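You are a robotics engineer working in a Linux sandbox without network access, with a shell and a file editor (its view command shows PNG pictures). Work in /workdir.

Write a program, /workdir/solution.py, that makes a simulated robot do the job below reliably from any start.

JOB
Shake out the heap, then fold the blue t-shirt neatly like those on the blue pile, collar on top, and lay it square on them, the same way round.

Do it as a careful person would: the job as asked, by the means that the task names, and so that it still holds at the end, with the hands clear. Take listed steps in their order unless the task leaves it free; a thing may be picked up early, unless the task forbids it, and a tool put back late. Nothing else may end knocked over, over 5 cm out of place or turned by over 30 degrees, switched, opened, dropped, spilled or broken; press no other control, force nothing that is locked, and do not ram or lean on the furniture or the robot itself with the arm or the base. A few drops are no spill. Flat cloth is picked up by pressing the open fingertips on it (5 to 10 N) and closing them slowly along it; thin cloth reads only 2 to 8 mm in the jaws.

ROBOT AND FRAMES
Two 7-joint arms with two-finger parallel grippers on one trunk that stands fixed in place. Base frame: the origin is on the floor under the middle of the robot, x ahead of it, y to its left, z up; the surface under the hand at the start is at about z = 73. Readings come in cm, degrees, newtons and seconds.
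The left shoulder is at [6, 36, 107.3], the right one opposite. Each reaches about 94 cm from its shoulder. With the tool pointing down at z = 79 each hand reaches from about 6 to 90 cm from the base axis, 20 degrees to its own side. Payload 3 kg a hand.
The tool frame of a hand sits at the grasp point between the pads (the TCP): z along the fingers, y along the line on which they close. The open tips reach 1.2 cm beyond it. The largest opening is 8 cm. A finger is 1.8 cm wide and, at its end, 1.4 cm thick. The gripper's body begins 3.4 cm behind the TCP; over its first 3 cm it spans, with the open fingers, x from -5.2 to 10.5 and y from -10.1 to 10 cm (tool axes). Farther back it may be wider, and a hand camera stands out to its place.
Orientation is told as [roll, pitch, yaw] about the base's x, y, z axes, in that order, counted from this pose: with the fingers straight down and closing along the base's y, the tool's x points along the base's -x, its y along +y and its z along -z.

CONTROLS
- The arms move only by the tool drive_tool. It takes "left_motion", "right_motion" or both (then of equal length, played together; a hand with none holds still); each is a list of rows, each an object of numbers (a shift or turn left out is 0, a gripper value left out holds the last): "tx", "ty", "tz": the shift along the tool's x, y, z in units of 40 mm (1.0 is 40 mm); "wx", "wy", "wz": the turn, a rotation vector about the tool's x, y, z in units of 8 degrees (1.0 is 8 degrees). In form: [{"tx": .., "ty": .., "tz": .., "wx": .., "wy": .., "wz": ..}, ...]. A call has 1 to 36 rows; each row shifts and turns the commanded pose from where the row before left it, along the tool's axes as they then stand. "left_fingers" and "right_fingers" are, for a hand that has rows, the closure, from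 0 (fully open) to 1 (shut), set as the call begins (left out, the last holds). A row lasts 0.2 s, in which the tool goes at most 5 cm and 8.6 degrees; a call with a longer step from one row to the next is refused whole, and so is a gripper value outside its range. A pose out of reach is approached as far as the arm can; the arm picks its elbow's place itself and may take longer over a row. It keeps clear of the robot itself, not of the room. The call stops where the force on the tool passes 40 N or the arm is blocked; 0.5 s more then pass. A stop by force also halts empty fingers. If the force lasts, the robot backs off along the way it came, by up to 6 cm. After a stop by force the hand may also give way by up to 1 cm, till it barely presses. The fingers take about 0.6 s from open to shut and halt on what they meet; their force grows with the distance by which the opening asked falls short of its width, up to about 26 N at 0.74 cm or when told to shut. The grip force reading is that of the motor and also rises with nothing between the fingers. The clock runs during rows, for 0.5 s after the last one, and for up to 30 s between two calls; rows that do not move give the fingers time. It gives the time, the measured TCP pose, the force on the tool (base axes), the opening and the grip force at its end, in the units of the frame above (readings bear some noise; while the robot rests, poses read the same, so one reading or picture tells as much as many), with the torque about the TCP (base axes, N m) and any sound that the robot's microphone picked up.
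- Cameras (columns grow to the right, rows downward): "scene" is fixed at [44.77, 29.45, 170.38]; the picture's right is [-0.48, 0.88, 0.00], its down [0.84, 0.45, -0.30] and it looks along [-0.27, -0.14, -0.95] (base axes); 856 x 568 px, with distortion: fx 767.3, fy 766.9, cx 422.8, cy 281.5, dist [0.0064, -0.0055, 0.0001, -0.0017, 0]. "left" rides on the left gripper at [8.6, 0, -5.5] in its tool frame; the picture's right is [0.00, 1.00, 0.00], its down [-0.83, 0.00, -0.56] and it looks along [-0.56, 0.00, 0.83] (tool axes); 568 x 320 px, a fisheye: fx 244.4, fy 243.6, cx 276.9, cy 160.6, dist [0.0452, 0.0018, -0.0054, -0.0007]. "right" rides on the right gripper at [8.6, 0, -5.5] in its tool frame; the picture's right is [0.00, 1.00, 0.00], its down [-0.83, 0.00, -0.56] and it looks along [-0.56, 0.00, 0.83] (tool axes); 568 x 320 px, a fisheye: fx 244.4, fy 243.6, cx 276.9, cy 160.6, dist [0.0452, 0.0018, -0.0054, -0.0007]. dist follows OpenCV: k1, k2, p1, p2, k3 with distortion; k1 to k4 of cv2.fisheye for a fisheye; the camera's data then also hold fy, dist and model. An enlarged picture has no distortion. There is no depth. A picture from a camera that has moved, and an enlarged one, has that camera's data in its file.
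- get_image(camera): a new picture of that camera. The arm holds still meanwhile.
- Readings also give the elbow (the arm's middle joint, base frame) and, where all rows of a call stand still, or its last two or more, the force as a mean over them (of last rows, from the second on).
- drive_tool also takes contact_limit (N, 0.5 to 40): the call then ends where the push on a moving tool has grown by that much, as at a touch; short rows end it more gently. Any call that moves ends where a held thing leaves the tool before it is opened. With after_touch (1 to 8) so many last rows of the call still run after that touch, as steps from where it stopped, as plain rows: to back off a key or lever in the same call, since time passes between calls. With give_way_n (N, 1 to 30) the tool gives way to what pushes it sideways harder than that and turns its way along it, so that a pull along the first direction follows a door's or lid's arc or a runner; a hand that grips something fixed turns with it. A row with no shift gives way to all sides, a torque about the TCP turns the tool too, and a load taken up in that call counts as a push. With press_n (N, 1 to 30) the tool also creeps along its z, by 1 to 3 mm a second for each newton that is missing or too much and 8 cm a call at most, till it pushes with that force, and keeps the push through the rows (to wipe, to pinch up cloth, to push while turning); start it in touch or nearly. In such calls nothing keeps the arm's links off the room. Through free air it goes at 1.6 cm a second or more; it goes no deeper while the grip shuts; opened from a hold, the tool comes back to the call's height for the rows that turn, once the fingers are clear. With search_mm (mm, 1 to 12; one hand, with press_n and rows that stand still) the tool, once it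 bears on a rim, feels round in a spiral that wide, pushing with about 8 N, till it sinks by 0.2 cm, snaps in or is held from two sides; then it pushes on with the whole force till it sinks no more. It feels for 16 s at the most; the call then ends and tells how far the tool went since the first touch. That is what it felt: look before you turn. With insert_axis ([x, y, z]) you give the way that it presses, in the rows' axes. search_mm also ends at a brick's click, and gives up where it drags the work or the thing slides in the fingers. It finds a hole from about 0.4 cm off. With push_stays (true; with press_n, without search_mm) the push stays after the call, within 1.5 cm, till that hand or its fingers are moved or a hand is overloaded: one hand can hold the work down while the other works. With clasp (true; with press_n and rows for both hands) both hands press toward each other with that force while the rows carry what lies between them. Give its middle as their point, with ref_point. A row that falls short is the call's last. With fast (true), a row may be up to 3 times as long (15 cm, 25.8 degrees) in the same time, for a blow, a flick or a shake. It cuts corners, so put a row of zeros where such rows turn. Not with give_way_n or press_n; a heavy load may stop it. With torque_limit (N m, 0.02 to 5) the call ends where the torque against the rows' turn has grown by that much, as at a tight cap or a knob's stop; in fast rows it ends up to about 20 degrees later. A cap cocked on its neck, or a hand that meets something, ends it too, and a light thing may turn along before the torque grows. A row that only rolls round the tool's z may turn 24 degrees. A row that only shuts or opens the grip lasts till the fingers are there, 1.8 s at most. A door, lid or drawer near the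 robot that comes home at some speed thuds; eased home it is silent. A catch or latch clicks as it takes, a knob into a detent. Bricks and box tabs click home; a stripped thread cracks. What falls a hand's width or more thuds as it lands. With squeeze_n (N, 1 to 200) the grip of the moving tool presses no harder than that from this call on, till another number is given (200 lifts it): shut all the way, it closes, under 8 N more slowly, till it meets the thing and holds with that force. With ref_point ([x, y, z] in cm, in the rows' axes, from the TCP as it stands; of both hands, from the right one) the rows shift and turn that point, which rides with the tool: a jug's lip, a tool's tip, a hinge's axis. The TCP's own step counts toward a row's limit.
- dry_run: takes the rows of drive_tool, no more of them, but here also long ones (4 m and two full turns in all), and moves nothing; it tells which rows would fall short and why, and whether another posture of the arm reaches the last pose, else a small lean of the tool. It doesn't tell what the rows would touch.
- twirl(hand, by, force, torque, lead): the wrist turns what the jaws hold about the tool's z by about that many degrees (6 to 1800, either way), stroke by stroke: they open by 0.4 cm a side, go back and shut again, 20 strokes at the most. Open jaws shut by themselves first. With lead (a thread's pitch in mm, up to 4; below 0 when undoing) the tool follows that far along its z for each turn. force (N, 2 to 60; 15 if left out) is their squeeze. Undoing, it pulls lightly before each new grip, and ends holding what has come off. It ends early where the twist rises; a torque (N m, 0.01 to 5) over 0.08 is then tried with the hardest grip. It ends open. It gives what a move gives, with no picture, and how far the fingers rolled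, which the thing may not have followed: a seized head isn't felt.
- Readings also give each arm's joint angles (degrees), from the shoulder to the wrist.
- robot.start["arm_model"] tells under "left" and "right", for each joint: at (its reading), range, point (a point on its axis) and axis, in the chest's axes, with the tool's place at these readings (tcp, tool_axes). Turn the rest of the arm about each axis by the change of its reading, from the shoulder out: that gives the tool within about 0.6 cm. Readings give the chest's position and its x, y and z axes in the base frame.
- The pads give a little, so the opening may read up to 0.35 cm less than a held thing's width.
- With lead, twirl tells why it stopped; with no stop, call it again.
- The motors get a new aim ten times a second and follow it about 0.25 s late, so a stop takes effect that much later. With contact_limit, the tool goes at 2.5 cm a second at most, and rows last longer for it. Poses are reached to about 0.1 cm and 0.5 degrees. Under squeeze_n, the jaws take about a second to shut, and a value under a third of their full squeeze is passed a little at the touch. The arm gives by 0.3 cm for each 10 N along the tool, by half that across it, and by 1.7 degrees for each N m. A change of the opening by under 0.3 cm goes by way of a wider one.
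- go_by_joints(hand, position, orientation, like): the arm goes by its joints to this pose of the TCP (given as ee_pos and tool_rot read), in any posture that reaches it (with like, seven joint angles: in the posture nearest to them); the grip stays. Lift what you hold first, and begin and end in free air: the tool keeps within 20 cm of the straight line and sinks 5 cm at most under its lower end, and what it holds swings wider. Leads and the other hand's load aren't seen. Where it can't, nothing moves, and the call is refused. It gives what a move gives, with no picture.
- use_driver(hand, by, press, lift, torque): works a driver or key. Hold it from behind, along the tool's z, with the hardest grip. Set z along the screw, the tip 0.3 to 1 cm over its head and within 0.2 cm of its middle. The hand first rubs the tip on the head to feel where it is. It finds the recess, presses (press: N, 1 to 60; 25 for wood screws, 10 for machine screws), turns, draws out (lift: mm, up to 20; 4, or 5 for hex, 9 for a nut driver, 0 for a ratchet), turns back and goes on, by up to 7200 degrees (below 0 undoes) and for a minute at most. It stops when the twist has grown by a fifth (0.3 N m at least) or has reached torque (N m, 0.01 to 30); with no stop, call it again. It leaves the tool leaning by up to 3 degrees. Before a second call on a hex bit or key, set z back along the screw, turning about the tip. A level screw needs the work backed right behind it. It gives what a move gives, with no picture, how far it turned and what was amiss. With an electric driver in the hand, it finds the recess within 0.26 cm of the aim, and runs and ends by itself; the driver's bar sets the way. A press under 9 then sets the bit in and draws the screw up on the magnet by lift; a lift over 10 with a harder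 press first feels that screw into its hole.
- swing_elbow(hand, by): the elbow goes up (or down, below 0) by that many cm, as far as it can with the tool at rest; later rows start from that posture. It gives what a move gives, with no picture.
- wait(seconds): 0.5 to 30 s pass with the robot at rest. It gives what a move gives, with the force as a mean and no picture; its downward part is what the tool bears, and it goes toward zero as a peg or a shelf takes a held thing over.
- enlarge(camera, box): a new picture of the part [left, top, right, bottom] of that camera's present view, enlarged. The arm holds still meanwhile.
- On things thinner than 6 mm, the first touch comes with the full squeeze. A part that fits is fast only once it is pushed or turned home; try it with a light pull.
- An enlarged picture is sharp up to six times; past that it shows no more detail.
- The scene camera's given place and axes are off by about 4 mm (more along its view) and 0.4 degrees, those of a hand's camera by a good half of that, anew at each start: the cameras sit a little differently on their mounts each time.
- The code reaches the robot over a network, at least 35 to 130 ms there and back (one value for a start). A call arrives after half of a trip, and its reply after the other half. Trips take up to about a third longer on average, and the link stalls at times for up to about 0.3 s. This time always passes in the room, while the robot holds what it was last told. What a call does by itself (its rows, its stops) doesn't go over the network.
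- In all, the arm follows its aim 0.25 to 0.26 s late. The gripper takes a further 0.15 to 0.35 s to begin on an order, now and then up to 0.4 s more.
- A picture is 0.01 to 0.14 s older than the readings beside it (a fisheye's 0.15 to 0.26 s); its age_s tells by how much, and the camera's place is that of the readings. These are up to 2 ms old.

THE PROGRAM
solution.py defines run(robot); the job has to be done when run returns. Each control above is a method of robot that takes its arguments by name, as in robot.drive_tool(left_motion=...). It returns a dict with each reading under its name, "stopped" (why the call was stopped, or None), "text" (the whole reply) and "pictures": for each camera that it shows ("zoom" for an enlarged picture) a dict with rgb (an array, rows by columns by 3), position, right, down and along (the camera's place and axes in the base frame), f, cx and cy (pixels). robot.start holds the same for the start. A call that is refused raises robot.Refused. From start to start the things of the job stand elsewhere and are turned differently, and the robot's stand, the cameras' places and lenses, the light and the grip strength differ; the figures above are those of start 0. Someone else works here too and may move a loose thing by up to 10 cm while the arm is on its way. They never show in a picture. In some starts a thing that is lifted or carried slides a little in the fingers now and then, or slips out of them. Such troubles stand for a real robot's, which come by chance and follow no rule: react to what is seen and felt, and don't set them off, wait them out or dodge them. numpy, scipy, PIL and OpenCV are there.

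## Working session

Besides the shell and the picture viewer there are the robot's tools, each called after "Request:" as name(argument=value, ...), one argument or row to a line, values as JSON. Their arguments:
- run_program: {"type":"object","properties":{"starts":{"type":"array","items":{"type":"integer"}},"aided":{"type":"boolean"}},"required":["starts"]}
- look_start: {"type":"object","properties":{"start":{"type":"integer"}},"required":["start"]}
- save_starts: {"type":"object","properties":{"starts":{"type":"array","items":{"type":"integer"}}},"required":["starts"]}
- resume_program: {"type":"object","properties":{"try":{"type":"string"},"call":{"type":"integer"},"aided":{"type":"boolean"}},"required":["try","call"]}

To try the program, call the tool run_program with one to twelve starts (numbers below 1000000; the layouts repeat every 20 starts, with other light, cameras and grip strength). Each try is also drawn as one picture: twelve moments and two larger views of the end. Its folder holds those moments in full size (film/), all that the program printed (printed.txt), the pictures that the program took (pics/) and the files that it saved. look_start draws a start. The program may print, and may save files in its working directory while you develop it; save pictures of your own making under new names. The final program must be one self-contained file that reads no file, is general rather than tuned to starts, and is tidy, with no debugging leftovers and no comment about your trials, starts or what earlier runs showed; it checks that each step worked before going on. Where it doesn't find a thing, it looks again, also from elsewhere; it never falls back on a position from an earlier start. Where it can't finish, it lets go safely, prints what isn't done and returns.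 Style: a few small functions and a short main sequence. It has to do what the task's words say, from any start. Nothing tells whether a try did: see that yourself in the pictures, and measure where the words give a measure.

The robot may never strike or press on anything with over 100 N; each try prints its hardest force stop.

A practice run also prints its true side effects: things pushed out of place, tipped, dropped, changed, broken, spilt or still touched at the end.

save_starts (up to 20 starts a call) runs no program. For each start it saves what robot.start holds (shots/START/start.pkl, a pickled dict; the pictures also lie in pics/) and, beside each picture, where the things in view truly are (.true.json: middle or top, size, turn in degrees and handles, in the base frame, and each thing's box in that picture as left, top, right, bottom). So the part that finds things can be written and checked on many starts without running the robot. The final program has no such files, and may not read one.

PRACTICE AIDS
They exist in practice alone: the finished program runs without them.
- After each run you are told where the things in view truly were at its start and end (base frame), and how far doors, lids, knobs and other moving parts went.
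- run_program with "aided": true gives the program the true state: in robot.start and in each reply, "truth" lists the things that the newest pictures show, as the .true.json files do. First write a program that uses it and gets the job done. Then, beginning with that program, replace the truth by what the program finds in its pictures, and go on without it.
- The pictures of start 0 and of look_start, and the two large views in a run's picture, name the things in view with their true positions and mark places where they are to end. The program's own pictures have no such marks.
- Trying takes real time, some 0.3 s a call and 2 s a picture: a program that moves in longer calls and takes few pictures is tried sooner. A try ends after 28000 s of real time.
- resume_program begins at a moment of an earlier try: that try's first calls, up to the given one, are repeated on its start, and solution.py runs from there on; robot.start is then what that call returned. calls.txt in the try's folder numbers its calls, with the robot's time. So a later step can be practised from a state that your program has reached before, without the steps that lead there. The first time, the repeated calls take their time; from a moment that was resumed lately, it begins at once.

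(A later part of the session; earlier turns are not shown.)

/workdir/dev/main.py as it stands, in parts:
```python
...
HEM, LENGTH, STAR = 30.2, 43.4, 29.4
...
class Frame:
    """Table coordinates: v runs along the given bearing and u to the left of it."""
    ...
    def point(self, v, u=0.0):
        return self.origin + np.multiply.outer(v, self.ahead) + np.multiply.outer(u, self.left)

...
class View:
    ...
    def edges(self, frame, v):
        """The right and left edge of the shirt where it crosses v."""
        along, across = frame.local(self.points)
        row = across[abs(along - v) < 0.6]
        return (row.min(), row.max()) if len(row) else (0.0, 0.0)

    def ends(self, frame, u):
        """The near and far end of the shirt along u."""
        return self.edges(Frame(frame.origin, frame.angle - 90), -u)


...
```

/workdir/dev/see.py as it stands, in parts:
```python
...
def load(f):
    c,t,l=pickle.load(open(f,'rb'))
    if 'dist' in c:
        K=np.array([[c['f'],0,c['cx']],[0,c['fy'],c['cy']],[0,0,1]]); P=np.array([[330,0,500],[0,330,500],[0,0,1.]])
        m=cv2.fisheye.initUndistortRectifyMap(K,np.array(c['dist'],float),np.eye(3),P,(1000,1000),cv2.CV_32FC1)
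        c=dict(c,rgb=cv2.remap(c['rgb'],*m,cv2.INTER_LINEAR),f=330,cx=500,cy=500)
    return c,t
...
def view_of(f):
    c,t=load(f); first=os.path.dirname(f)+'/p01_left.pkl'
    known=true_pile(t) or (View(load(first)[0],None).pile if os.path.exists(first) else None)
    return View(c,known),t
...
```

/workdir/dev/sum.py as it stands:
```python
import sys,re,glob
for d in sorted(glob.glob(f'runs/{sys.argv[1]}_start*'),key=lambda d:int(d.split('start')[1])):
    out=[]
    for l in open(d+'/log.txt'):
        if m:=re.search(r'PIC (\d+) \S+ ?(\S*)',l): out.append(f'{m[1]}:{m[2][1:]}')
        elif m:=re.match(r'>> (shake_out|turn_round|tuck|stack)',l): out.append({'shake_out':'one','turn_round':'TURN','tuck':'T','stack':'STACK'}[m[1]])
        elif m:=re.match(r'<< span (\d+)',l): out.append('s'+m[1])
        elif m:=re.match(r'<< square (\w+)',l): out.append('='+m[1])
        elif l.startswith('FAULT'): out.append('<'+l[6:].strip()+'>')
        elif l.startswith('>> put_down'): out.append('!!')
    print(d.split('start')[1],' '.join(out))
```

View /workdir/dev/t.png

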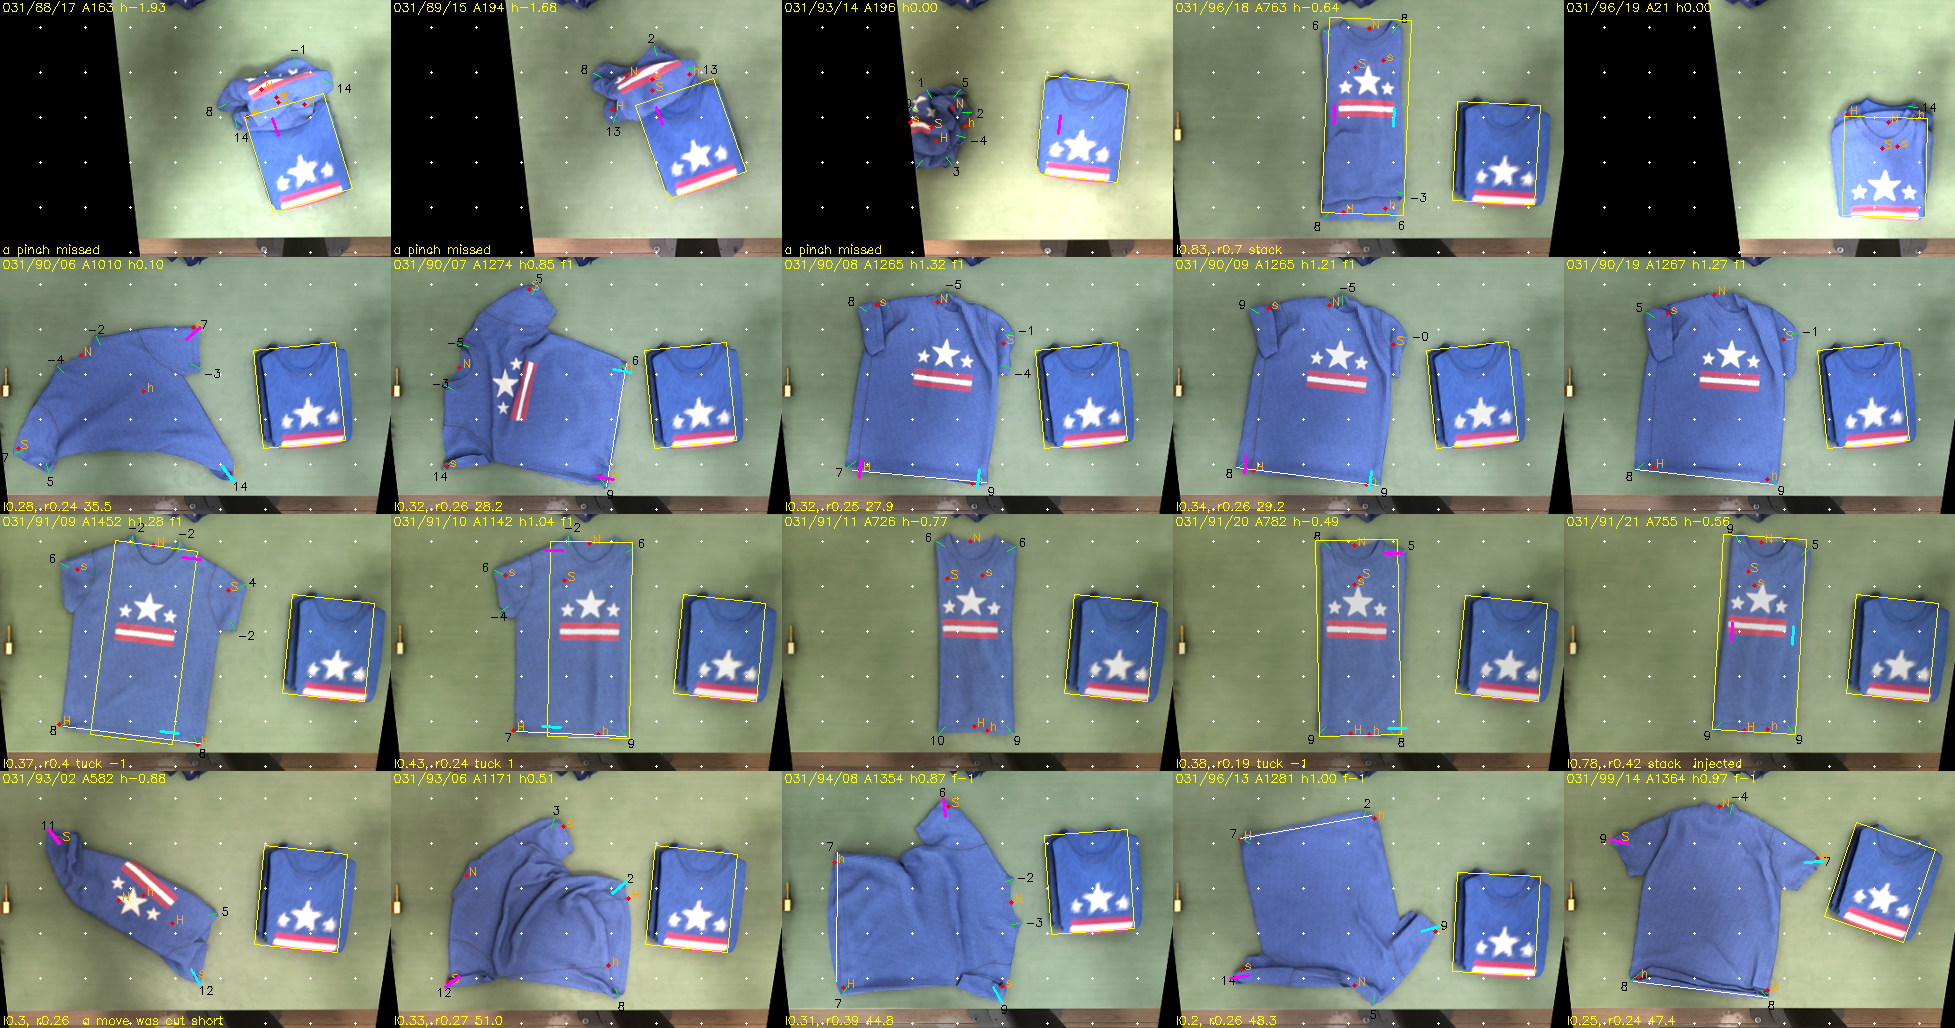

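```bash
cd /workdir; cat > /tmp/a.py <<'E'
import sys; sys.path.insert(0,'dev')
from see import *
v,t=view_of('runs/031_start91/p11_left.pkl')
print(v.prints, v.front, [(p.origin,p.angle) for p in v.prints])
if v.front:
    frame=Frame(v.front.point(-STAR), v.front.angle)
    print([v.edges(frame,x) for x in (7,13,20)], [v.ends(frame,u) for u in (-6,6)])
E
python /tmp/a.py; grep -n -A14 '>> stack' runs/031_start96/log.txt | cut -c1-260; grep -B12 -A3 'SETBACK in lift_by' runs/031_start93/log.txt | cut -c1-330; python dev/m2.py runs/031_start96/p19* runs/031_start92/p14* runs/031_start92/p15* runs/031_start94/p15* runs/031_start94/p16* runs/031_start95/p10* runs/031_start95/p11* runs/031_start97/p12* runs/031_start97/p13* runs/031_start98/p21* runs/031_start98/p22* runs/031_start99/p21*
```

```text
[<main.Frame object at 0x7fc10dfe4410>, <main.Frame object at 0x7fc0f471f890>] <main.Frame object at 0x7fc0f471f890> [(array([42.26522678, -5.66306695]), -5.6666793147894055), (array([56.51100917, 27.03211009]), -2.3178927065644492)]
[(np.float64(-10.367179259509628), np.float64(6.084112607326313)), (np.float64(-10.124516305714021), np.float64(6.32677556112192)), (np.float64(-9.64157316353186), np.float64(6.609882340550129))] [(np.float64(0.3245792380303394), np.float64(44.32093410440509)), (np.float64(-0.1607466695608747), np.float64(44.47556111070832))]
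271:>> stack 
272->> pinch {'l': [50.7, 33.1, -92.3], 'r': [50.1, 19.9, 87.7]}
273-#249 [pinch<stack] 3176r 489.7s |l [50.6,32.8,75.0] [0,0,-92] F[-0.3,-0.8,1.1] w7.0 |r [50.0,19.8,75.0] [0,0,88] F[-1.4,-0.6,0.5] w6.97
274-#250 [pinch<stack] 3202r 490.8s |l [50.5,32.8,74.9] [0,0,-92] F[-1.3,0.1,4.5] w7.0 |r [50.1,19.8,74.7] [0,0,88] F[-0.4,-1.3,4.1] w6.97
275-#251 [pinch<stack] 3368r 496.4s |l [50.6,32.8,74.8] [0,0,-92] F[-0.7,0.2,5.7] w0.83 |r [50.1,19.9,74.7] [0,0,88] F[-0.5,-0.7,6.0] w0.7
276-<< pinched {'l': 0.83, 'r': 0.7}
277-#252 [stack] 3509r 501.0s |l [54.9,3.3,99.1] [0,0,-93] F[-1.3,-0.8,0.4] w0.81 |r [54.6,-10.2,99.1] [0,0,88] F[0.8,0.9,-0.2] w0.69
278-#253 [stack] 3628r 504.4s |l [34.9,4.3,79.7] [28,0,-93] F[0.1,0.1,1.1] w0.8 |r [34.2,-9.2,79.7] [-28,0,87] F[0.0,0.7,-0.1] w0.69
279-#254 [release<stack] 3663r 505.5s |l [34.9,4.3,79.8] [28,0,-93] F[-0.2,0.0,0.5] w2.25 |r [34.2,-9.2,79.7] [-28,0,87] F[-0.7,-0.7,0.3] w2.17
280-#255 [release<stack] 3694r 506.7s |l [30.9,4.5,79.8] [28,0,-93] F[0.2,0.5,0.7] w2.26 |r [30.2,-9.1,79.7] [-28,0,87] F[0.3,0.3,-0.8] w2.17
281-#256 [release<stack] 3729r 508.0s |l [30.8,4.5,94.8] [28,0,-93] F[-0.9,-0.3,-0.9] w2.25 |r [30.1,-9.1,94.9] [-28,0,87] F[1.3,0.0,0.0] w2.17
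282-#260 [glance] PIC 19 516.0s 0.28 81.3
283->> lies_square 
284-<< square False
285->> put_down 
#11 [shake_out<spread] 211r 22.7s |l [61.0,56.7,76.0] [0,0,-38] F[-0.1,-0.8,0.6] w0.26
#12 [release<shake_out] 227r 23.8s |l [61.1,56.8,76.0] [0,0,-38] F[-1.1,-0.1,0.1] w2.25
#13 [release<shake_out] 241r 25.2s |l [61.0,56.9,90.8] [0,0,-38] F[-0.4,0.0,-0.6] w2.25
#16 [glance<look] PIC 2 29.2s 0.39 77.1
>> spread 
>> lift_by 
>> pinch {'l': [61.6, 57.0, -51.3], 'r': [30.3, 25.4, 118.7]}
#18 [pinch<lift_by] 256r 32.7s |l [61.3,56.9,74.8] [0,0,-51] F[-0.2,0.2,0.7] w4.05 |r [30.4,25.5,74.9] [0,0,119] F[-0.1,0.6,1.1] w4.01
#19 [pinch<lift_by] 271r 33.9s |l [61.3,56.9,74.5] [0,0,-51] F[0.2,0.3,3.0] w4.05 |r [30.4,25.4,74.6] [0,0,119] F[-0.3,0.3,3.7] w4.01
#20 [pinch<lift_by] 292r 35.2s |l [61.3,56.8,74.5] [0,0,-51] F[-1.5,-1.4,3.5] w0.3 |r [30.4,25.5,74.6] [0,0,119] F[0.1,0.9,3.2] w0.26
<< pinched {'l': 0.3, 'r': 0.26}
#21 [lift_by<spread] 321r 36.4s |l [61.3,56.3,79.4] [0,0,-51] F[-0.7,-1.5,3.0] w0.3 |r [30.3,24.8,78.5] [0,0,119] F[0.8,-0.3,3.4] w0.21 stopped in row 3 (left hand): the force on the tool passed its limit at 40 N (the readings are from after the stop); the commanded pose is now the measured one
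<< SETBACK in lift_by a move was cut short
<< SETBACK in spread a move was cut short
<< SETBACK in lay_flat a move was cut short
>> put_down 
031_start96/p19 v [-2.2 21.7] 2:-8.1/10.2 6:-8.5/11.1 10:-8.7/11.9 14:-8.7/12.2 18:-8.3/11.7 21:-6.2/8.9 print [-3.1  0.3] 2.5
    own [[18.9, 10.0], [19.1, -5.1], [11.9, 1.7], [12.5, -1.8], [17.8, 0.8]] centre [8.2 1.2] 81.3
031_start92/p14 v [-0.1 22.2] 2:-8.9/9.0 6:-9.6/9.4 10:-10.3/10.2 14:-11.2/10.8 18:-11.5/11.2 21:-9.6/9.8 print [-0.8  0.2] 0.6
    own [[21.9, 5.9], [21.8, -6.2], [15.8, 1.4], [15.3, -1.4], [19.2, 1.1]] centre [10.5  0.3] 81.0
031_start92/p15 v [-0.1 22.2] 2:-8.9/9.0 6:-9.6/9.4 10:-10.3/10.2 14:-11.2/10.8 18:-11.5/11.0 21:-9.6/9.8 print [-0.7  0.3] 0.4
    own [[21.9, 5.9], [21.8, -6.2], [15.8, 1.4], [15.3, -1.4], [19.2, 1.1]] centre [10.5  0.3] 81.0
031_start94/p15 v [ 0.6 22.3] 2:-8.1/9.3 6:-8.9/9.3 10:-8.9/9.9 14:-9.1/10.8 18:-8.7/11.4 21:-8.3/10.9 print [1.6 0.9] -0.9
    own [[21.3, 5.2], [18.3, -5.0], [13.9, -0.6], [16.3, -1.4], [21.3, 0.2]] centre [11.5  0.6] 81.7
031_start94/p16 v [ 0.6 22.4] 2:-8.1/9.3 6:-8.9/9.3 10:-8.9/9.9 14:-9.1/10.8 18:-8.9/11.4 21:-8.3/10.9 print [1.6 0.9] -0.8
    own [[21.3, 5.2], [18.3, -5.0], [13.9, -0.6], [16.3, -1.4], [21.3, 0.2]] centre [11.5  0.6] 81.7
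031_start95/p10 v [ 0.3 22.1] 2:-8.3/8.5 6:-9.0/9.0 10:-9.7/9.3 14:-10.3/10.3 18:-10.2/10.8 21:-8.7/10.0 print [0.1 0.3] 1.6
    own [[20.9, 5.3], [19.2, -4.4], [14.3, -2.9], [14.8, -0.7], [21.1, 1.0]] centre [11.1 -0.1] 81.4
031_start95/p11 v [ 0.3 22.1] 2:-8.3/8.5 6:-9.0/9.0 10:-9.7/9.3 14:-10.3/10.4 18:-10.2/10.8 21:-8.7/10.0 print [0.1 0.3] 1.6
    own [[20.9, 5.3], [19.1, -4.4], [14.3, -2.9], [14.8, -0.7], [21.0, 1.0]] centre [11.1 -0.1] 81.4
031_start97/p12 v [-0.  21.8] 2:-8.6/8.2 6:-8.6/8.9 10:-8.9/9.9 14:-9.2/12.5 18:-9.3/10.7 21:-8.7/8.2 print [-0.2 -0.2] 3.6
    own [[14.9, 12.1], [18.5, -6.5], [15.2, 3.4], [13.6, -1.9], [20.2, 0.8]] centre [10.3  0.5] 81.1
031_start97/p13 v [-0.  21.8] 2:-8.6/8.2 6:-8.6/8.9 10:-8.9/9.9 14:-9.2/12.5 18:-9.3/10.7 21:-8.7/8.2 print [-0.2 -0.2] 3.5
    own [[14.9, 12.1], [18.5, -6.5], [15.2, 3.4], [13.6, -1.9], [20.2, 0.8]] centre [10.3  0.5] 81.1
031_start98/p21 v [ 0.7 22.5] 2:-8.5/8.4 6:-9.0/8.9 10:-9.3/9.7 14:-9.7/10.7 18:-9.7/11.3 21:-9.2/10.5 print [0.4 0.8] 3.8
    own [[20.7, 6.9], [19.0, -6.7], [16.2, -1.4], [16.7, 1.3], [21.8, 1.6]] centre [11.5  0.7] 81.9
031_start98/p22 v [ 0.7 22.6] 2:-8.5/8.4 6:-9.0/8.9 10:-9.3/9.7 14:-9.7/10.7 18:-9.7/11.3 21:-9.2/10.5 print [0.4 0.9] 3.7
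    own [[20.7, 6.9], [19.0, -6.7], [16.2, -1.4], [16.7, 1.3], [21.8, 1.6]] centre [11.5  0.7] 81.9
031_start99/p21 v [ 0.7 22.3] 2:-8.2/9.5 6:-8.4/9.7 10:-8.6/10.1 14:-9.2/10.6 18:-9.2/10.9 21:-8.5/10.0 print [1.1 0.9] -0.5
    own [[19.1, 8.1], [18.9, -3.9], [13.8, -4.2], [15.0, -1.8], [21.5, 0.1]] centre [10.8  0.4] 81.1
```

View /workdir/dev/t.png

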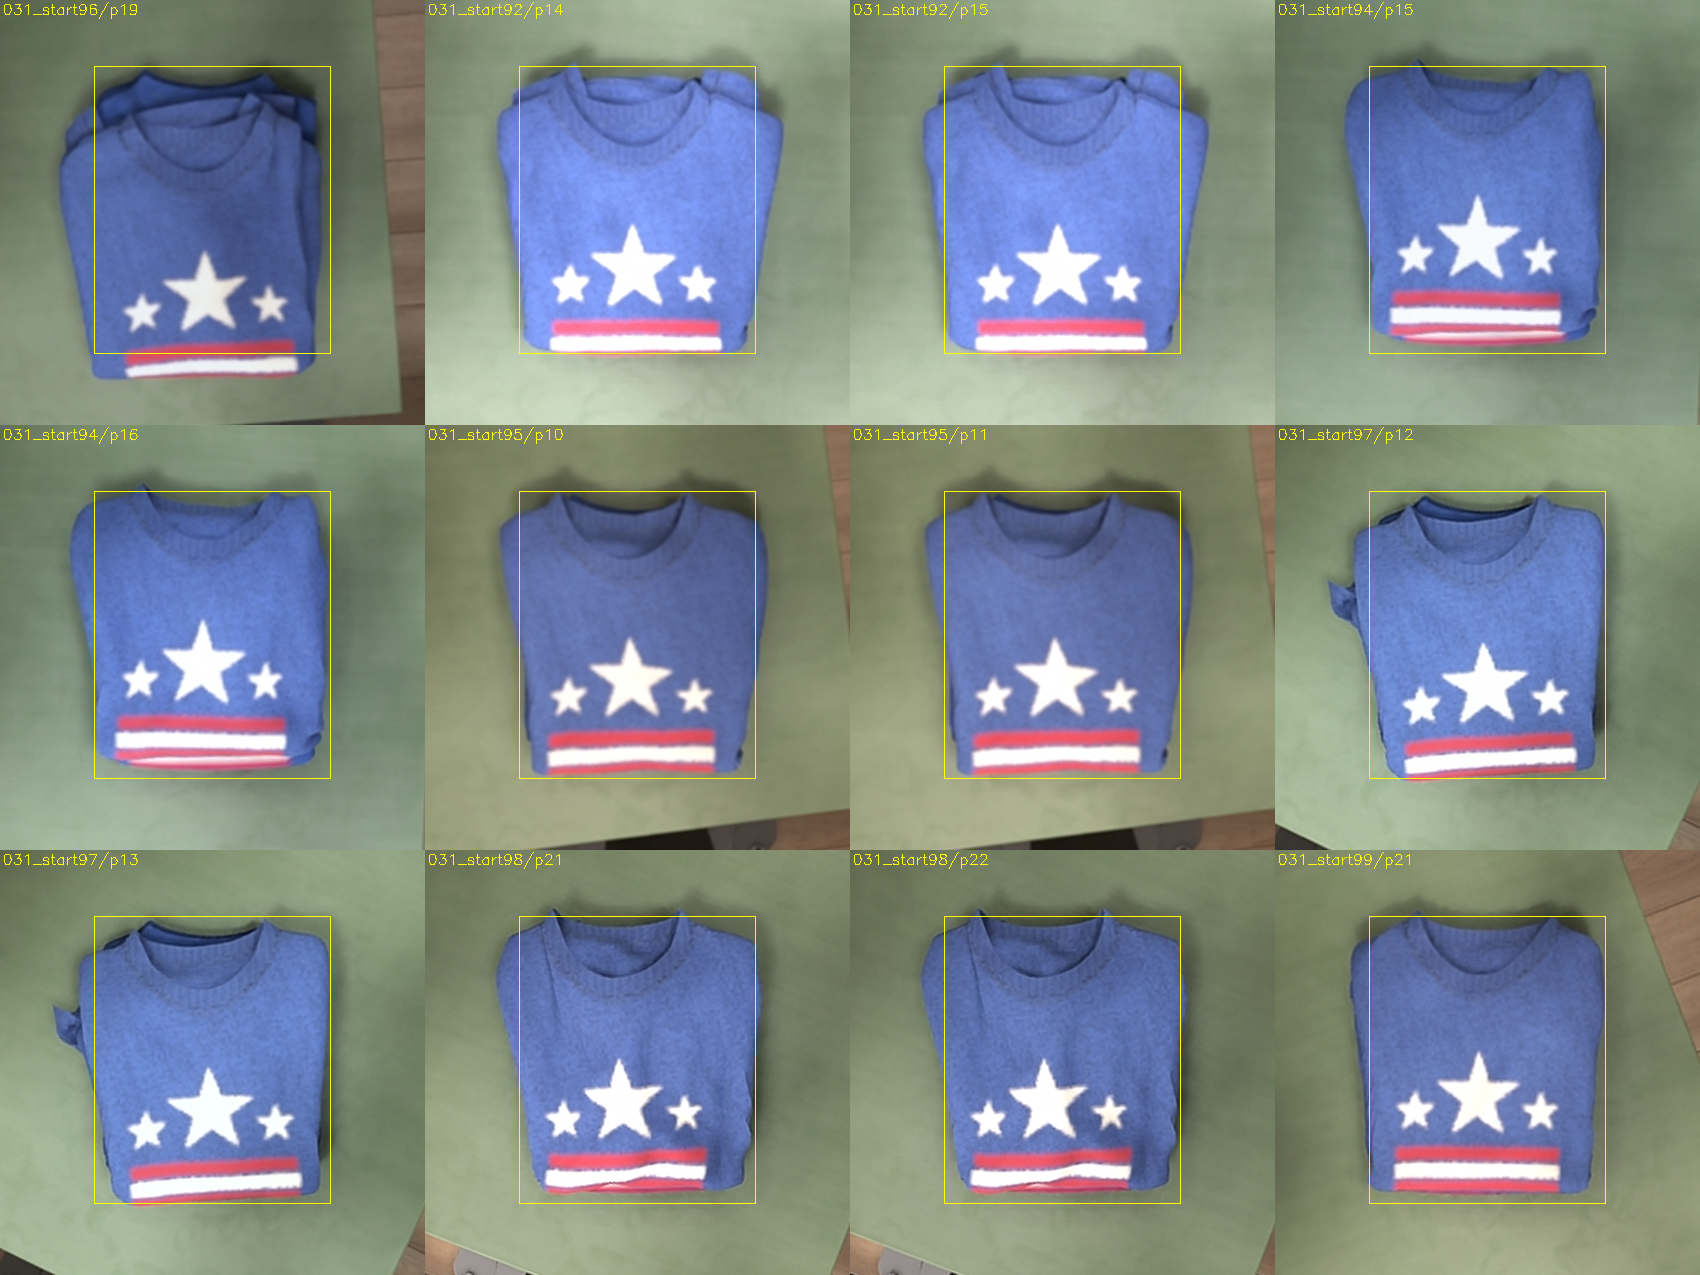

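```bash
cd /workdir; grep -A12 '>> take_off' runs/031_start93/log.txt | head -30 | cut -c1-220; ls runs/031_start93; cat runs/031_start93/printed.txt | head; python - <<'E'
import pickle,json
c,t,l=pickle.load(open('runs/031_start95/p11_left.pkl','rb'))
for x in t: print(x)
c,t,l=pickle.load(open('runs/031_start93/p02_left.pkl','rb'))
for x in t: print(x)
E
grep -l "passed its limit" runs/*/log.txt; grep -h -B3 "passed its limit" runs/0[23]*/log.txt | cut -c1-250
```

```text
>> take_off 
#199 [glance<take_off] PIC 14 402.4s 0.15 82.9
>> shake_out 
>> pinch {'l': [48.4, 7.3, -96.1]}
#201 [pinch<shake_out] 2696r 406.2s |l [48.5,7.4,80.5] [0,0,-96] F[-0.1,-1.0,0.1] w3.99
#202 [pinch<shake_out] 2697r 407.4s |l [48.4,7.4,80.1] [0,0,-96] F[0.0,-0.4,0.1] w3.99
#203 [pinch<shake_out] 2698r 408.8s |l [48.4,7.4,80.0] [0,0,-96] F[-0.3,-0.3,0.1] w0.0
#204 [pinch<shake_out] 2698r 410.1s |l [48.4,7.4,80.0] [0,0,-96] F[-0.5,0.8,-0.2] w4.01
#205 [pinch<shake_out] 2699r 411.3s |l [47.3,7.5,80.4] [0,0,-96] F[0.4,0.1,0.6] w4.01
#206 [pinch<shake_out] 2700r 412.4s |l [47.3,7.5,79.9] [0,0,-96] F[-0.1,-0.7,0.3] w4.01
#207 [pinch<shake_out] 2701r 413.6s |l [47.3,7.5,79.7] [0,0,-96] F[-0.6,-1.4,-0.6] w0.0
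#208 [pinch<shake_out] 2703r 414.7s |l [47.3,7.5,79.7] [0,0,-96] F[-0.1,0.5,0.2] w4.01
#209 [pinch<shake_out] 2704r 415.9s |l [45.8,7.6,80.6] [0,0,-96] F[1.3,-0.5,0.7] w4.01
--
>> take_off 
#216 [glance<take_off] PIC 15 424.9s 0.15 82.9
>> shake_out 
>> pinch {'l': [45.9, 7.5, -95.9]}
#218 [pinch<shake_out] 2713r 428.6s |l [45.9,7.5,80.5] [0,0,-96] F[0.0,-0.4,0.4] w4.02
#219 [pinch<shake_out] 2714r 429.8s |l [45.9,7.6,80.2] [0,0,-96] F[-0.8,-0.5,-0.1] w4.02
#220 [pinch<shake_out] 2715r 430.9s |l [45.9,7.6,80.0] [0,0,-96] F[-0.1,-1.1,0.4] w0.01
#221 [pinch<shake_out] 2716r 432.1s |l [45.9,7.6,80.0] [0,0,-96] F[0.0,0.2,0.1] w3.99
#222 [pinch<shake_out] 2716r 433.2s |l [44.5,7.8,80.5] [0,0,-96] F[0.3,0.0,-0.3] w3.99
#223 [pinch<shake_out] 2717r 434.4s |l [44.5,7.8,79.9] [0,0,-96] F[0.4,0.3,0.7] w3.99
#224 [pinch<shake_out] 2718r 435.7s |l [44.5,7.8,79.7] [0,0,-96] F[-0.1,-0.2,-0.7] w0.02
#225 [pinch<shake_out] 2720r 436.9s |l [44.5,7.8,79.7] [0,0,-96] F[0.0,1.0,-0.1] w4.02
#226 [pinch<shake_out] 2720r 438.0s |l [43.4,7.8,80.4] [0,0,-96] F[0.5,-0.6,0.2] w4.02
--
>> take_off 
#233 [glance<take_off] PIC 16 447.0s 0.15 82.9
calls.txt
film
film.png
log.txt
p01_left.pkl
p02_left.pkl
p03_left.pkl
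p04_left.pkl
p05_left.pkl
p06_left.pkl
p07_left.pkl
p08_left.pkl
p09_left.pkl
p10_left.pkl
p11_left.pkl
p12_left.pkl
p13_left.pkl
p14_left.pkl
p15_left.pkl
p16_left.pkl
p17_left.pkl
p18_left.pkl
p19_left.pkl
pics
printed.txt
solution.py
setback: a move was cut short
setback: injected
setback: a pinch missed
setback: a pinch missed
setback: a pinch missed
setback: a pinch missed
setback: a pinch missed
setback: a pinch missed
{'name': 'blue t-shirt', 'centre': [40.7, -0.4, 78.7], 'corners': [[29.7, -6.6, 79.0], [48.6, -11.0, 78.1], [50.9, 9.1, 78.4], [32.0, 9.0, 79.0]], 'top_z': 81.4, 'own_corners': [[51.1, 3.8, 78.3], [48.1, -5.6, 79.0], [43.5, -3.6, 80.4], [44.3, -1.4, 78.7]], 'lies_open': 0.27, 'neck': [50.6, -0.5, 77.3]}
{'name': 'folded blue t-shirt', 'centre': [40.8, -0.3, 76.1], 'size': [18.9, 22.9, 2.1], 'yaw': -97.0, 'tilt': 0, 'foot_top_z': [75.1, 77.2]}
{'name': 'folded blue t-shirt', 'centre': [41.8, -0.7, 74.0], 'size': [18.9, 22.9, 2.1], 'yaw': -100.0, 'tilt': 0, 'foot_top_z': [72.8, 75.2]}
{'name': 'blue t-shirt', 'centre': [46.7, 37.4, 74.5], 'corners': [[29.3, 24.7, 73.7], [44.2, 20.7, 74.1], [63.4, 56.2, 73.2], [58.3, 58.1, 73.8]], 'top_z': 77.1, 'own_corners': [[42.2, 30.7, 73.1], [48.4, 37.1, 73.2], [60.7, 55.7, 73.9], [30.4, 25.5, 73.1]], 'lies_open': 0.39, 'neck': [47.3, 42.6, 73.2]}
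{'name': 'folded blue t-shirt', 'centre': [47.9, 1.9, 76.1], 'size': [18.9, 22.9, 2.1], 'yaw': -97.0, 'tilt': 0, 'foot_top_z': [75.1, 77.2]}
{'name': 'folded blue t-shirt', 'centre': [48.8, 1.5, 74.0], 'size': [18.9, 22.9, 2.1], 'yaw': -100.0, 'tilt': 0, 'foot_top_z': [72.8, 75.2]}
runs/005_start0/log.txt
runs/005_start4/log.txt
runs/005_start5/log.txt
runs/005_start7/log.txt
runs/008_start12/log.txt
runs/009_start12/log.txt
runs/026_start40/log.txt
runs/026_start41/log.txt
runs/026_start46/log.txt
runs/026_start48/log.txt
runs/026_start49/log.txt
runs/026_start50/log.txt
runs/027_start55/log.txt
runs/031_start93/log.txt
#172 [lift_by<spread] 1807r 333.2s |l [54.6,60.2,121.2] [0,0,-26] F[0.1,-2.2,-0.1] w0.28 |r [49.5,11.9,121.0] [0,0,172] F[-0.5,2.2,0.1] w0.21
<< span 48.6
#173 [shake<spread] 1820r 335.4s |l [54.4,60.1,121.2] [0,0,-26] F[-0.7,-1.2,-0.1] w0.26 |r [49.4,11.6,121.0] [0,0,172] F[0.4,1.6,0.3] w0.21
#174 [spread] 1839r 338.4s |l [89.1,37.2,119.0] [23,-15,-57] F[-1.3,-1.6,0.5] w0.26 |r [62.1,-2.5,119.0] [0,0,144] F[1.5,1.8,0.0] w0.21 stopped in row 11 (left hand): the force on the tool passed its limit at 40 N (the readings are from after the sto
--
#190 [lift_by<spread] 1952r 366.5s |l [54.6,60.3,121.0] [0,0,-32] F[-0.4,-2.0,0.2] w0.29 |r [49.5,11.7,121.0] [0,0,171] F[-0.2,1.4,0.3] w0.23
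<< span 48.7
#191 [shake<spread] 1963r 368.7s |l [54.6,60.1,121.4] [0,0,-32] F[-0.6,-2.0,0.2] w0.29 |r [49.6,11.6,121.3] [0,0,171] F[0.3,1.6,-0.3] w0.23
#192 [spread] 1980r 372.1s |l [88.5,37.3,119.1] [23,-13,-62] F[-2.3,-2.7,-1.4] w0.24 |r [61.7,-2.6,119.1] [0,0,144] F[0.9,1.4,-0.7] w0.22 stopped in row 12 (left hand): the force on the tool passed its limit at 40 N (the readings are from after the s
--
<< span 48.5
#147 [shake<spread] 1553r 267.2s |l [54.4,59.9,121.0] [0,0,-12] F[0.1,-1.8,-0.7] w0.27 |r [49.6,11.8,121.4] [0,0,-168] F[-1.1,1.6,-0.5] w0.19
#148 [spread] 1578r 270.4s |l [90.2,35.9,118.5] [22,-21,-48] F[-7.5,-2.7,-1.8] w0.27 |r [60.8,-2.9,119.0] [0,0,161] F[1.9,0.9,0.2] w0.19
#149 [spread] 1587r 271.2s |l [89.6,34.5,118.7] [24,-20,-48] F[-7.4,-4.6,4.6] w0.27 |r [60.4,-3.4,118.3] [0,0,161] F[-3.5,-3.0,-4.1] w0.19 stopped in row 2 (left hand): the force on the tool passed its limit at 40 N (the readings are from after the s
--
<< span 47.8
#146 [shake<spread] 1709r 288.5s |l [54.4,59.9,120.8] [0,0,-30] F[-1.1,-0.7,-0.4] w0.28 |r [49.5,12.1,120.9] [0,0,-177] F[0.7,3.0,0.2] w0.29
#147 [spread] 1727r 291.3s |l [88.6,37.9,118.7] [23,-14,-60] F[-0.6,-0.9,-0.2] w0.28 |r [62.6,-1.9,119.0] [0,0,156] F[1.5,2.4,-0.2] w0.29
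#148 [spread] 1737r 292.3s |l [88.6,37.8,117.3] [22,-13,-59] F[-24.9,-6.2,6.1] w0.28 |r [62.7,-1.9,117.4] [0,0,156] F[2.5,1.4,0.9] w0.29 stopped in row 2 (left hand): the force on the tool passed its limit at 46 N (the readings are from after the sto
--
#161 [lift_by<spread] 1792r 317.0s |l [54.6,60.3,121.0] [0,0,-49] F[-0.4,-2.1,-0.5] w0.28 |r [49.4,11.6,121.0] [0,0,149] F[0.7,2.1,-0.3] w0.23
<< span 48.9
#162 [shake<spread] 1804r 319.1s |l [54.9,60.3,120.8] [0,0,-49] F[-1.2,-2.8,0.8] w0.28 |r [50.1,11.8,121.3] [0,0,149] F[0.4,1.3,0.1] w0.23
#163 [spread] 1823r 322.2s |l [87.7,37.5,119.1] [24,-4,-79] F[-8.1,-1.9,-0.9] w0.28 |r [60.2,-2.2,119.3] [0,0,120] F[2.5,1.6,0.3] w0.24 stopped in row 12 (left hand): the force on the tool passed its limit at 42 N (the readings are from after the sto
--
#24 [lift_by<spread] 311r 44.8s |l [54.5,60.2,121.0] [0,0,-36] F[0.3,-1.1,-0.4] w0.25 |r [49.5,11.8,121.0] [0,0,144] F[-1.1,0.9,0.3] w0.24
<< span 48.5
#25 [shake<spread] 331r 47.0s |l [54.5,60.2,121.0] [0,0,-36] F[0.1,-1.7,-1.4] w0.25 |r [49.5,11.8,121.0] [0,0,144] F[0.8,1.2,-0.5] w0.24
#26 [spread] 359r 50.2s |l [88.2,37.2,119.0] [24,-10,-66] F[-1.3,-1.7,0.3] w0.25 |r [61.0,-2.3,118.9] [0,0,116] F[1.6,1.5,-0.3] w0.25 stopped in row 12 (left hand): the force on the tool passed its limit at 40 N (the readings are from after the stop)
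--
#123 [lift_by<spread] 1285r 226.8s |l [54.4,59.6,121.1] [0,0,-79] F[-0.8,-1.8,-1.0] w0.37 |r [49.5,12.3,121.0] [0,0,-179] F[0.4,1.5,-0.2] w0.18
<< span 47.5
#124 [shake<spread] 1302r 229.1s |l [54.3,59.6,121.1] [0,0,-79] F[0.1,-2.9,0.2] w0.37 |r [49.4,12.5,121.0] [0,0,-179] F[0.2,1.8,0.2] w0.18
#125 [spread] 1325r 232.2s |l [87.6,38.6,119.1] [23,7,-104] F[-1.7,-1.7,0.1] w0.36 |r [62.6,-1.4,119.0] [0,0,156] F[0.8,1.6,0.0] w0.22 stopped in row 11 (left hand): the force on the tool passed its limit at 40 N (the readings are from after the stop
--
#8 [pinch<shake_out] 86r 14.7s |l [34.4,36.1,75.0] [0,0,-30] F[-0.7,-0.5,3.9] w0.24
<< pinched {'l': 0.24}
#9 [shake_out<spread] 150r 17.9s |l [46.0,31.9,127.1] [0,0,-38] F[0.5,-0.4,-0.5] w0.24
#10 [shake<shake_out] 209r 20.0s |l [45.6,31.6,117.8] [-1,0,-38] F[0.3,-0.1,-0.3] w0.24 stopped in row 8 (left hand): the force on the tool passed its limit at 40 N (the readings are from after the stop); the commanded pose is now the measured one
--
#19 [pinch<lift_by] 271r 33.9s |l [61.3,56.9,74.5] [0,0,-51] F[0.2,0.3,3.0] w4.05 |r [30.4,25.4,74.6] [0,0,119] F[-0.3,0.3,3.7] w4.01
#20 [pinch<lift_by] 292r 35.2s |l [61.3,56.8,74.5] [0,0,-51] F[-1.5,-1.4,3.5] w0.3 |r [30.4,25.5,74.6] [0,0,119] F[0.1,0.9,3.2] w0.26
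<< pinched {'l': 0.3, 'r': 0.26}
#21 [lift_by<spread] 321r 36.4s |l [61.3,56.3,79.4] [0,0,-51] F[-0.7,-1.5,3.0] w0.3 |r [30.3,24.8,78.5] [0,0,119] F[0.8,-0.3,3.4] w0.21 stopped in row 3 (left hand): the force on the tool passed its limit at 40 N (the readings are from after the stop
```

View /workdir/start0/pics/000_scene.png

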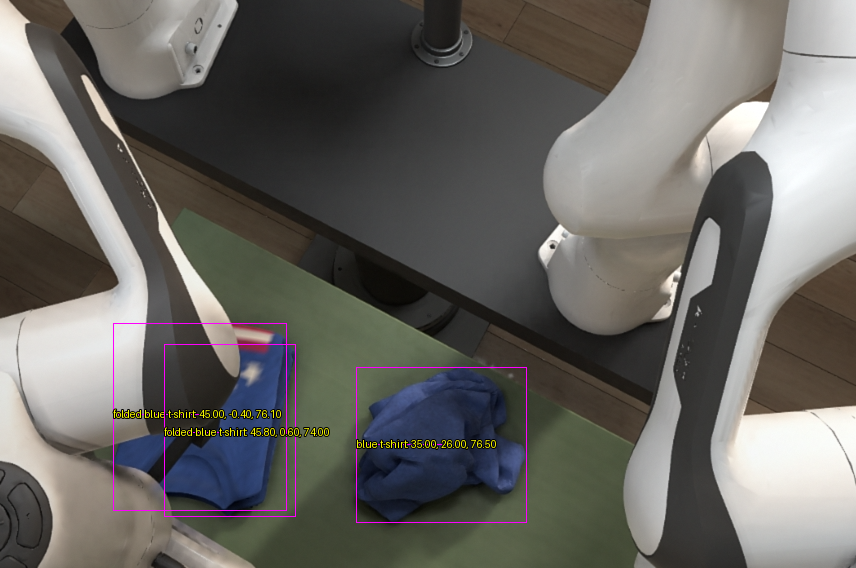

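```bash
cd /workdir; for r in 027 028 029; do echo == $r; python dev/sum.py $r; done; cat dev/m4.py; for r in 028 029 031; do python dev/m4.py $r; done
```

```text
== 027
52 1:.19 one 2:.4 s47 3:.65 s28 TURN !! 4:.31 s37 5:.7 s47 6:.47 s40 7:.47 s41 8:.35 s36 9:.29 one 10:.47 s45 11:.63 s29 12:.79 s46 13:.61 s27 14:.76 s29 15:.8 s28 16:.8 s28 17:.8
53 1:.19 one 2:.41 s47 3:.6 s26 TURN 4:.47 s25 5:.88 s42 6:.63 s25 7:.76 s29 8:.82 s27 9:.81 s28 10:.84 s28 11:.82 s28 12:.84 s27 13:.85 s27 14:.83 s27 15:.84 s27 16:.84 s28 17:.86 s29 18:.85
54 1:.18 one 2:.37 s49 3:.48 s47 4:.36 s48 5:.35 s33 6:.71 s46 7:.55 s33 8:.79 s32 9:.86 s48 10:.49 s42 11:.39 s47 12:.34 s45 13:.31 s42 14:.35 s48 15:.25 one 16:.33 s44 17:.67
55 1:.18 one !! 2:.16 one 3:.4 s45 4:.5 s49 5:.52 s48 6:.59 s28 7:.83 s46 8:.61 s28 9:.76 s46 10:.61 s28 11:.76 s45 12:.62 s28 13:.83 s43 14:.64 s27 15:.79 s44 16:.63 s28 17:.83
56 1:.18 one 2:.37 s46 3:.5 s28 4:.62 s29 5:.68 s28 6:.76 s48 7:.46 s32 8:.61 s46 9:.54 s43 10:.35 s44 11:.36 one 12:.37 s48 13:.51 s47 14:.61 s26 15:.77 s27 16:.85 s27 17:.87
57 1:.18 one 2:.43 s46 3:.54 s26 4:.78 s27 TURN !! 5:.35 s45 6:.45 s43 7:.49 s25 8:.71 s34 9:.73 s27 10:.82 s30 11:.86 T 12:.68 s47 13:.59 s47 14:.41 s35 15:.82 s51 16:.52 s34 17:.76
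58 1:.18 one 2:.46 s45 3:.56 s28 4:.81 s46 5:.61 s47 6:.56 s29 7:.81 s47 8:.54 s29 9:.75 s47 10:.55 s27 11:.77 s46 12:.58 s41 13:.47 s46 14:.32 s43 15:.27 one 16:.42 s49 17:.53
59 1:.18 one 2:.34 s48 3:.51 s46 4:.37 s45 5:.29 one 6:.4 s51 7:.62 s46 8:.6 s27 9:.8 s27 10:.83 s28 11:.85 s28 12:.87 s28 13:.9 s29 14:.9 s30 15:.9 s27 16:.92 T 17:.77
60 1:.18 one 2:.43 s47 3:.7 s34 4:.76 s50 5:.67 s45 6:.52 s51 7:.36 s46 8:.29 s29 9:.7 s27 10:.75 s29 11:.81 s29 12:.83 s30 13:.84 s28 14:.86 T 15:.7 s31 16:.76 s45 17:.65
61 1:.18 one 2:.41 s43 3:.57 s34 4:.54 s43 5:.59 s29 6:.83 s49 7:.59 s45 8:.6 s28 9:.78 s45 10:.62 s28 11:.8 s47 12:.62 s33 13:.77 s50 14:.45 s31 15:.64 s29 16:.67 s49 17:.46
62 1:.18 one 2:.39 s48 3:.43 s45 4:.37 s32 5:.62 s49 6:.49 s44 7:.36 s49 8:.33 s38 9:.3 s48 10:.31 s33 11:.62 s32 12:.74 s34 13:.78 s48 14:.53 s30 15:.65 s46 16:.59 s28 17:.83
63 1:.18 one 2:.41 s50 3:.51 s42 4:.65 s49 5:.44 s45 6:.38 s43 7:.35 s48 8:.37 s34 9:.66 s47 10:.55 s47 11:.56 s28 12:.82 s43 13:.65 s27 14:.79 s44 15:.59 s28 16:.81 s41 17:.63
== 028
64 1:.18 one 2:.39 s50 3:.55 s48 4:.65 s27 5:.84 s29 TURN 6:.55 s29 7:.89 T 8:.77 T 9:.5 s44 10:.52 s40 11:.71 s46 12:.59
65 1:.2 one 2:.4 s49 3:.69 s48 4:.63 s28 5:.81 s42 6:.71 s28 7:.82 s44 8:.68 s28 9:.86 T 10:.75 T 11:.56
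66 1:.18 one 2:.39 s49 3:.52 s46 4:.66 s27 5:.87 s28 TURN 6:.57 s30 7:.9 T 8:.76 s34 9:.76 s27 10:.83 s44 11:.66 s29 12:.88
67 1:.2 one 2:.42 s41 3:.68 s34 4:.9 s52 5:.58 s48 6:.6 s27 7:.69 s50 8:.54 s44 9:.66 s29 10:.87 s44 11:.67
68 1:.18 one 2:.4 s45 3:.65 s28 TURN 4:.57 s30 5:.94 T 6:.75 T 7:.53 STACK 8:.3 =False
69 1:.18 one 2:.42 s47 3:.71 s26 TURN 4:.54 s28 5:.9 T 6:.8 T 7:.76 T 8:.56 STACK 9:.33 =False
70 1:.2 one 2:.39 s41 3:.68 s36 4:.91 s27 5:.84 s41 6:.7 s28 7:.83 s42 8:.68 s30 9:.86 s44 10:.7 s29 11:.94
71 1:.2 one 2:.4 s45 3:.67 s37 4:.87 s28 5:.83 T 6:.76 s32 7:.69 s25 8:.71 s45 9:.67 s27 10:.81 s43 11:.68
72 1:.19 one 2:.37 s46 3:.69 s28 TURN 4:.51 s27 5:.88 T 6:.73 T 7:.53 STACK 8:.31 =False
73 1:.19 one 2:.39 s46 3:.7 s25 TURN 4:.42 s27 5:.83 s37 6:.74 s28 7:.83 s49 8:.56 s46 9:.67 s27 10:.85 s48 11:.63 s46 12:.66
74 1:.18 one 2:.51 s48 3:.65 s35 4:.84 s28 TURN 5:.53 s28 6:.86 T 7:.75 T 8:.54 STACK 9:.31 =False
75 1:.18 one 2:.35 s48 3:.68 s49 4:.62 s26 5:.81 s47 6:.63 s28 7:.88 s46 8:.65 s28 9:.89 s30 TURN 10:.61 s30 11:.92 T 12:.72
== 029
76 1:.18 one 2:.39 s50 3:.51 s44 4:.64 s28 5:.92 s42 6:.68 s28 7:.87 s29 TURN 8:.51 s28 9:.9 T 10:.68 T 11:.43 STACK 12:.23 =True
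77 1:.18 one 2:.4 s50 3:.53 s49 4:.62 s27 5:.89 s28 TURN 6:.5 s29 7:.66 s49 8:.63 s28 9:.87 T 10:.69 T 11:.68 T 12:.46 STACK 13:.28 =True
78 1:.18 one 2:.41 s51 3:.31 s42 4:.69 s27 TURN 5:.5 s28 6:.91 T 7:.72 T 8:.44 STACK 9:.24 =True 10:.24 one 11:.42 s46 12:.4 s34 13:.86 s50 14:.57 s47 15:.62
79 1:.18 one 2:.42 s47 3:.48 s44 4:.66 s26 5:.83 s43 6:.66 s27 7:.93 s47 8:.65 s28 9:.94 s27 TURN 10:.51 s28 11:.93 T 12:.7 T 13:.46 STACK 14:.26 =True
80 1:.18 one 2:.49 s45 3:.64 s27 4:.95 one 5:.49 s44 6:.64 s27 7:.93 s48 8:.64 s28 9:.93 s28 TURN 10:.54 s31 11:.62 s31 12:.79 !! 13:.79 s30 14:.82
81 1:.18 one 2:.33 s35 3:.53 s44 4:.57 s47 5:.63 s28 6:.94 T 7:.71 T 8:.48 STACK 9:.25 =True 10:.25 one 11:.39 s46 12:.52 s35 13:.84 s50 14:.55 s46 15:.65
82 1:.18 one 2:.34 s35 3:.64 s45 4:.57 s46 5:.62 s29 6:.92 T 7:.71 T 8:.48 STACK 9:.27 =True 10:.27 one 11:.4 s47 12:.49 s34 13:.9 s51 14:.57 s47 15:.63
83 1:.18 one 2:.4 s49 3:.54 s46 4:.66 s27 5:.91 s48 6:.66 s47 7:.66 s27 8:.94 s46 9:.69 s27 10:.95 s47 11:.68 !! 12:.68 s27 13:.91 s46 14:.68
84 1:.18 one 2:.48 s49 3:.66 s36 4:.82 s31 5:.91 s48 6:.76 s28 TURN 7:.52 s28 8:.91 T 9:.71 T 10:.46 STACK 11:.26 =True
85 1:.2 one 2:.41 s45 3:.7 s46 4:.64 s28 5:.94 T 6:.73 T 7:.48 STACK 8:.26 =True 9:.26 one 10:.47 s45 11:.43 s35 12:.92 s51 13:.56 s48 14:.65 s28 15:.96 T 16:.76 T 17:.51 STACK 18:.28 =True
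86 1:.18 one 2:.48 s44 3:.65 s28 4:.97 s26 TURN 5:.58 s28 6:.91 T 7:.67 T 8:.45 STACK 9:.26 =True 10:.26 one 11:.36 s46 12:.53 s38 13:.4 s44 14:.31 s37 15:.28
87 1:.2 one 2:.42 s43 3:.7 s46 4:.64 s29 5:.91 T 6:.66 T 7:.41 !! 8:.41 s41 9:.58 s47 10:.39 s37 11:.36 s29 12:.53 s44 13:.5 s40 14:.6 s47 15:.57
import sys,pickle,glob; sys.path.insert(0,'dev')
from see import *
for d in sorted(glob.glob(f'runs/{sys.argv[1]}_start*')):
    fs=sorted(glob.glob(d+'/p*_left.pkl')); prev=None; out=[]
    for f in fs:
        c,t=load(f); P=true_pile(t)
        if P and prev and length(P.point(11.2)-prev.point(11.2))>0.25: out.append(f'{f[-11:-9]}:{np.round(P.point(11.2)-prev.point(11.2),1)}')
        prev=P or prev
    c,t=load(fs[2]); P=true_pile(t); v=View(c,None)
    print(d[-2:],np.round(P.point(11.2),1),P.angle,'est centre err (v,u)',np.round(np.array(P.local(v.pile.point(11.2)))-[11.2,0],1),round(v.pile.angle-P.angle,1),out)
64 [54.  -2.8] 2.0 est centre err (v,u) [-0.2 -0.2] 0.9 []
65 [43.6 -0.3] 20.0 est centre err (v,u) [-0.3  0.4] 1.4 []
66 [52.  -1.6] 26.0 est centre err (v,u) [-0.  -0.1] 1.3 []
67 [41.2  0.3] -12.0 est centre err (v,u) [0.  0.5] 1.9 []
68 [42.3  2.3] 15.0 est centre err (v,u) [0.1 0. ] 1.9 []
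69 [45.6  2.1] 19.0 est centre err (v,u) [-0.1 -0. ] 1.1 ['09:[-0.5 -0.7]']
70 [45.8  2.1] 5.0 est centre err (v,u) [-0.  0.] 1.5 ['05:[-0.5 -1.1]']
71 [46.5 -3.7] -7.0 est centre err (v,u) [-0.3 -0.6] 1.1 []
72 [50.6  1.2] 2.0 est centre err (v,u) [-0.2  0.5] 1.2 []
73 [47.9  1.9] -7.0 est centre err (v,u) [-0.  -0.1] 0.8 []
74 [51.4  0.5] 3.0 est centre err (v,u) [ 0.3 -0.1] 0.5 ['09:[-0.3 -0.1]']
75 [40.8 -0.3] -7.0 est centre err (v,u) [ 0.2 -0.1] 0.5 []
76 [42.3 -3.3] -4.0 est centre err (v,u) [-0.2  0.7] 0.9 []
77 [46.1  3.4] 26.0 est centre err (v,u) [-0.   0.2] 1.8 []
78 [44.4  3.5] 21.0 est centre err (v,u) [-0.5 -0.3] 2.1 []
79 [51.2 -1.5] -20.0 est centre err (v,u) [-0.1  0.5] 1.5 []
80 [45.  -0.4] 20.0 est centre err (v,u) [-0.1  0.5] 1.1 []
81 [47.2  5.3] -3.0 est centre err (v,u) [0.2 0.5] 0.6 []
82 [48.4  3.7] -9.0 est centre err (v,u) [-0.   0.1] 0.8 []
83 [46.9 -1.6] 2.0 est centre err (v,u) [0.1 0.2] 0.9 []
84 [54.  -2.8] 2.0 est centre err (v,u) [-0.4  0.2] 1.1 []
85 [43.6 -0.3] 20.0 est centre err (v,u) [-0.3  0.2] 1.4 []
86 [52.  -1.6] 26.0 est centre err (v,u) [0.  0.1] 1.0 []
87 [41.2  0.3] -12.0 est centre err (v,u) [0.  0.2] 1.5 []
88 [42.3  2.3] 15.0 est centre err (v,u) [0.4 0.5] 2.4 []
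89 [45.6  2.1] 19.0 est centre err (v,u) [-0.   0.2] 1.1 []
90 [45.8  2.1] 5.0 est centre err (v,u) [-0.3  0.4] 0.5 []
91 [46.5 -3.7] -7.0 est centre err (v,u) [ 0.1 -0.4] 1.2 []
92 [50.6  1.2] 2.0 est centre err (v,u) [-0.1 -0.2] 0.9 []
93 [47.9  1.9] -7.0 est centre err (v,u) [-0.1  0.3] 1.0 []
94 [51.4  0.5] 3.0 est centre err (v,u) [0.2 0.2] 1.0 []
95 [40.8 -0.3] -7.0 est centre err (v,u) [-0.1  0.3] 0.8 []
96 [42.3 -3.3] -4.0 est centre err (v,u) [-0.   0.5] 0.8 []
97 [46.1  3.4] 26.0 est centre err (v,u) [0.2 0.2] 2.1 []
98 [44.4  3.5] 21.0 est centre err (v,u) [0.1 0.1] 1.4 []
99 [51.2 -1.5] -20.0 est centre err (v,u) [0.2 0.3] 1.2 ['21:[-0.4  0. ]']
```

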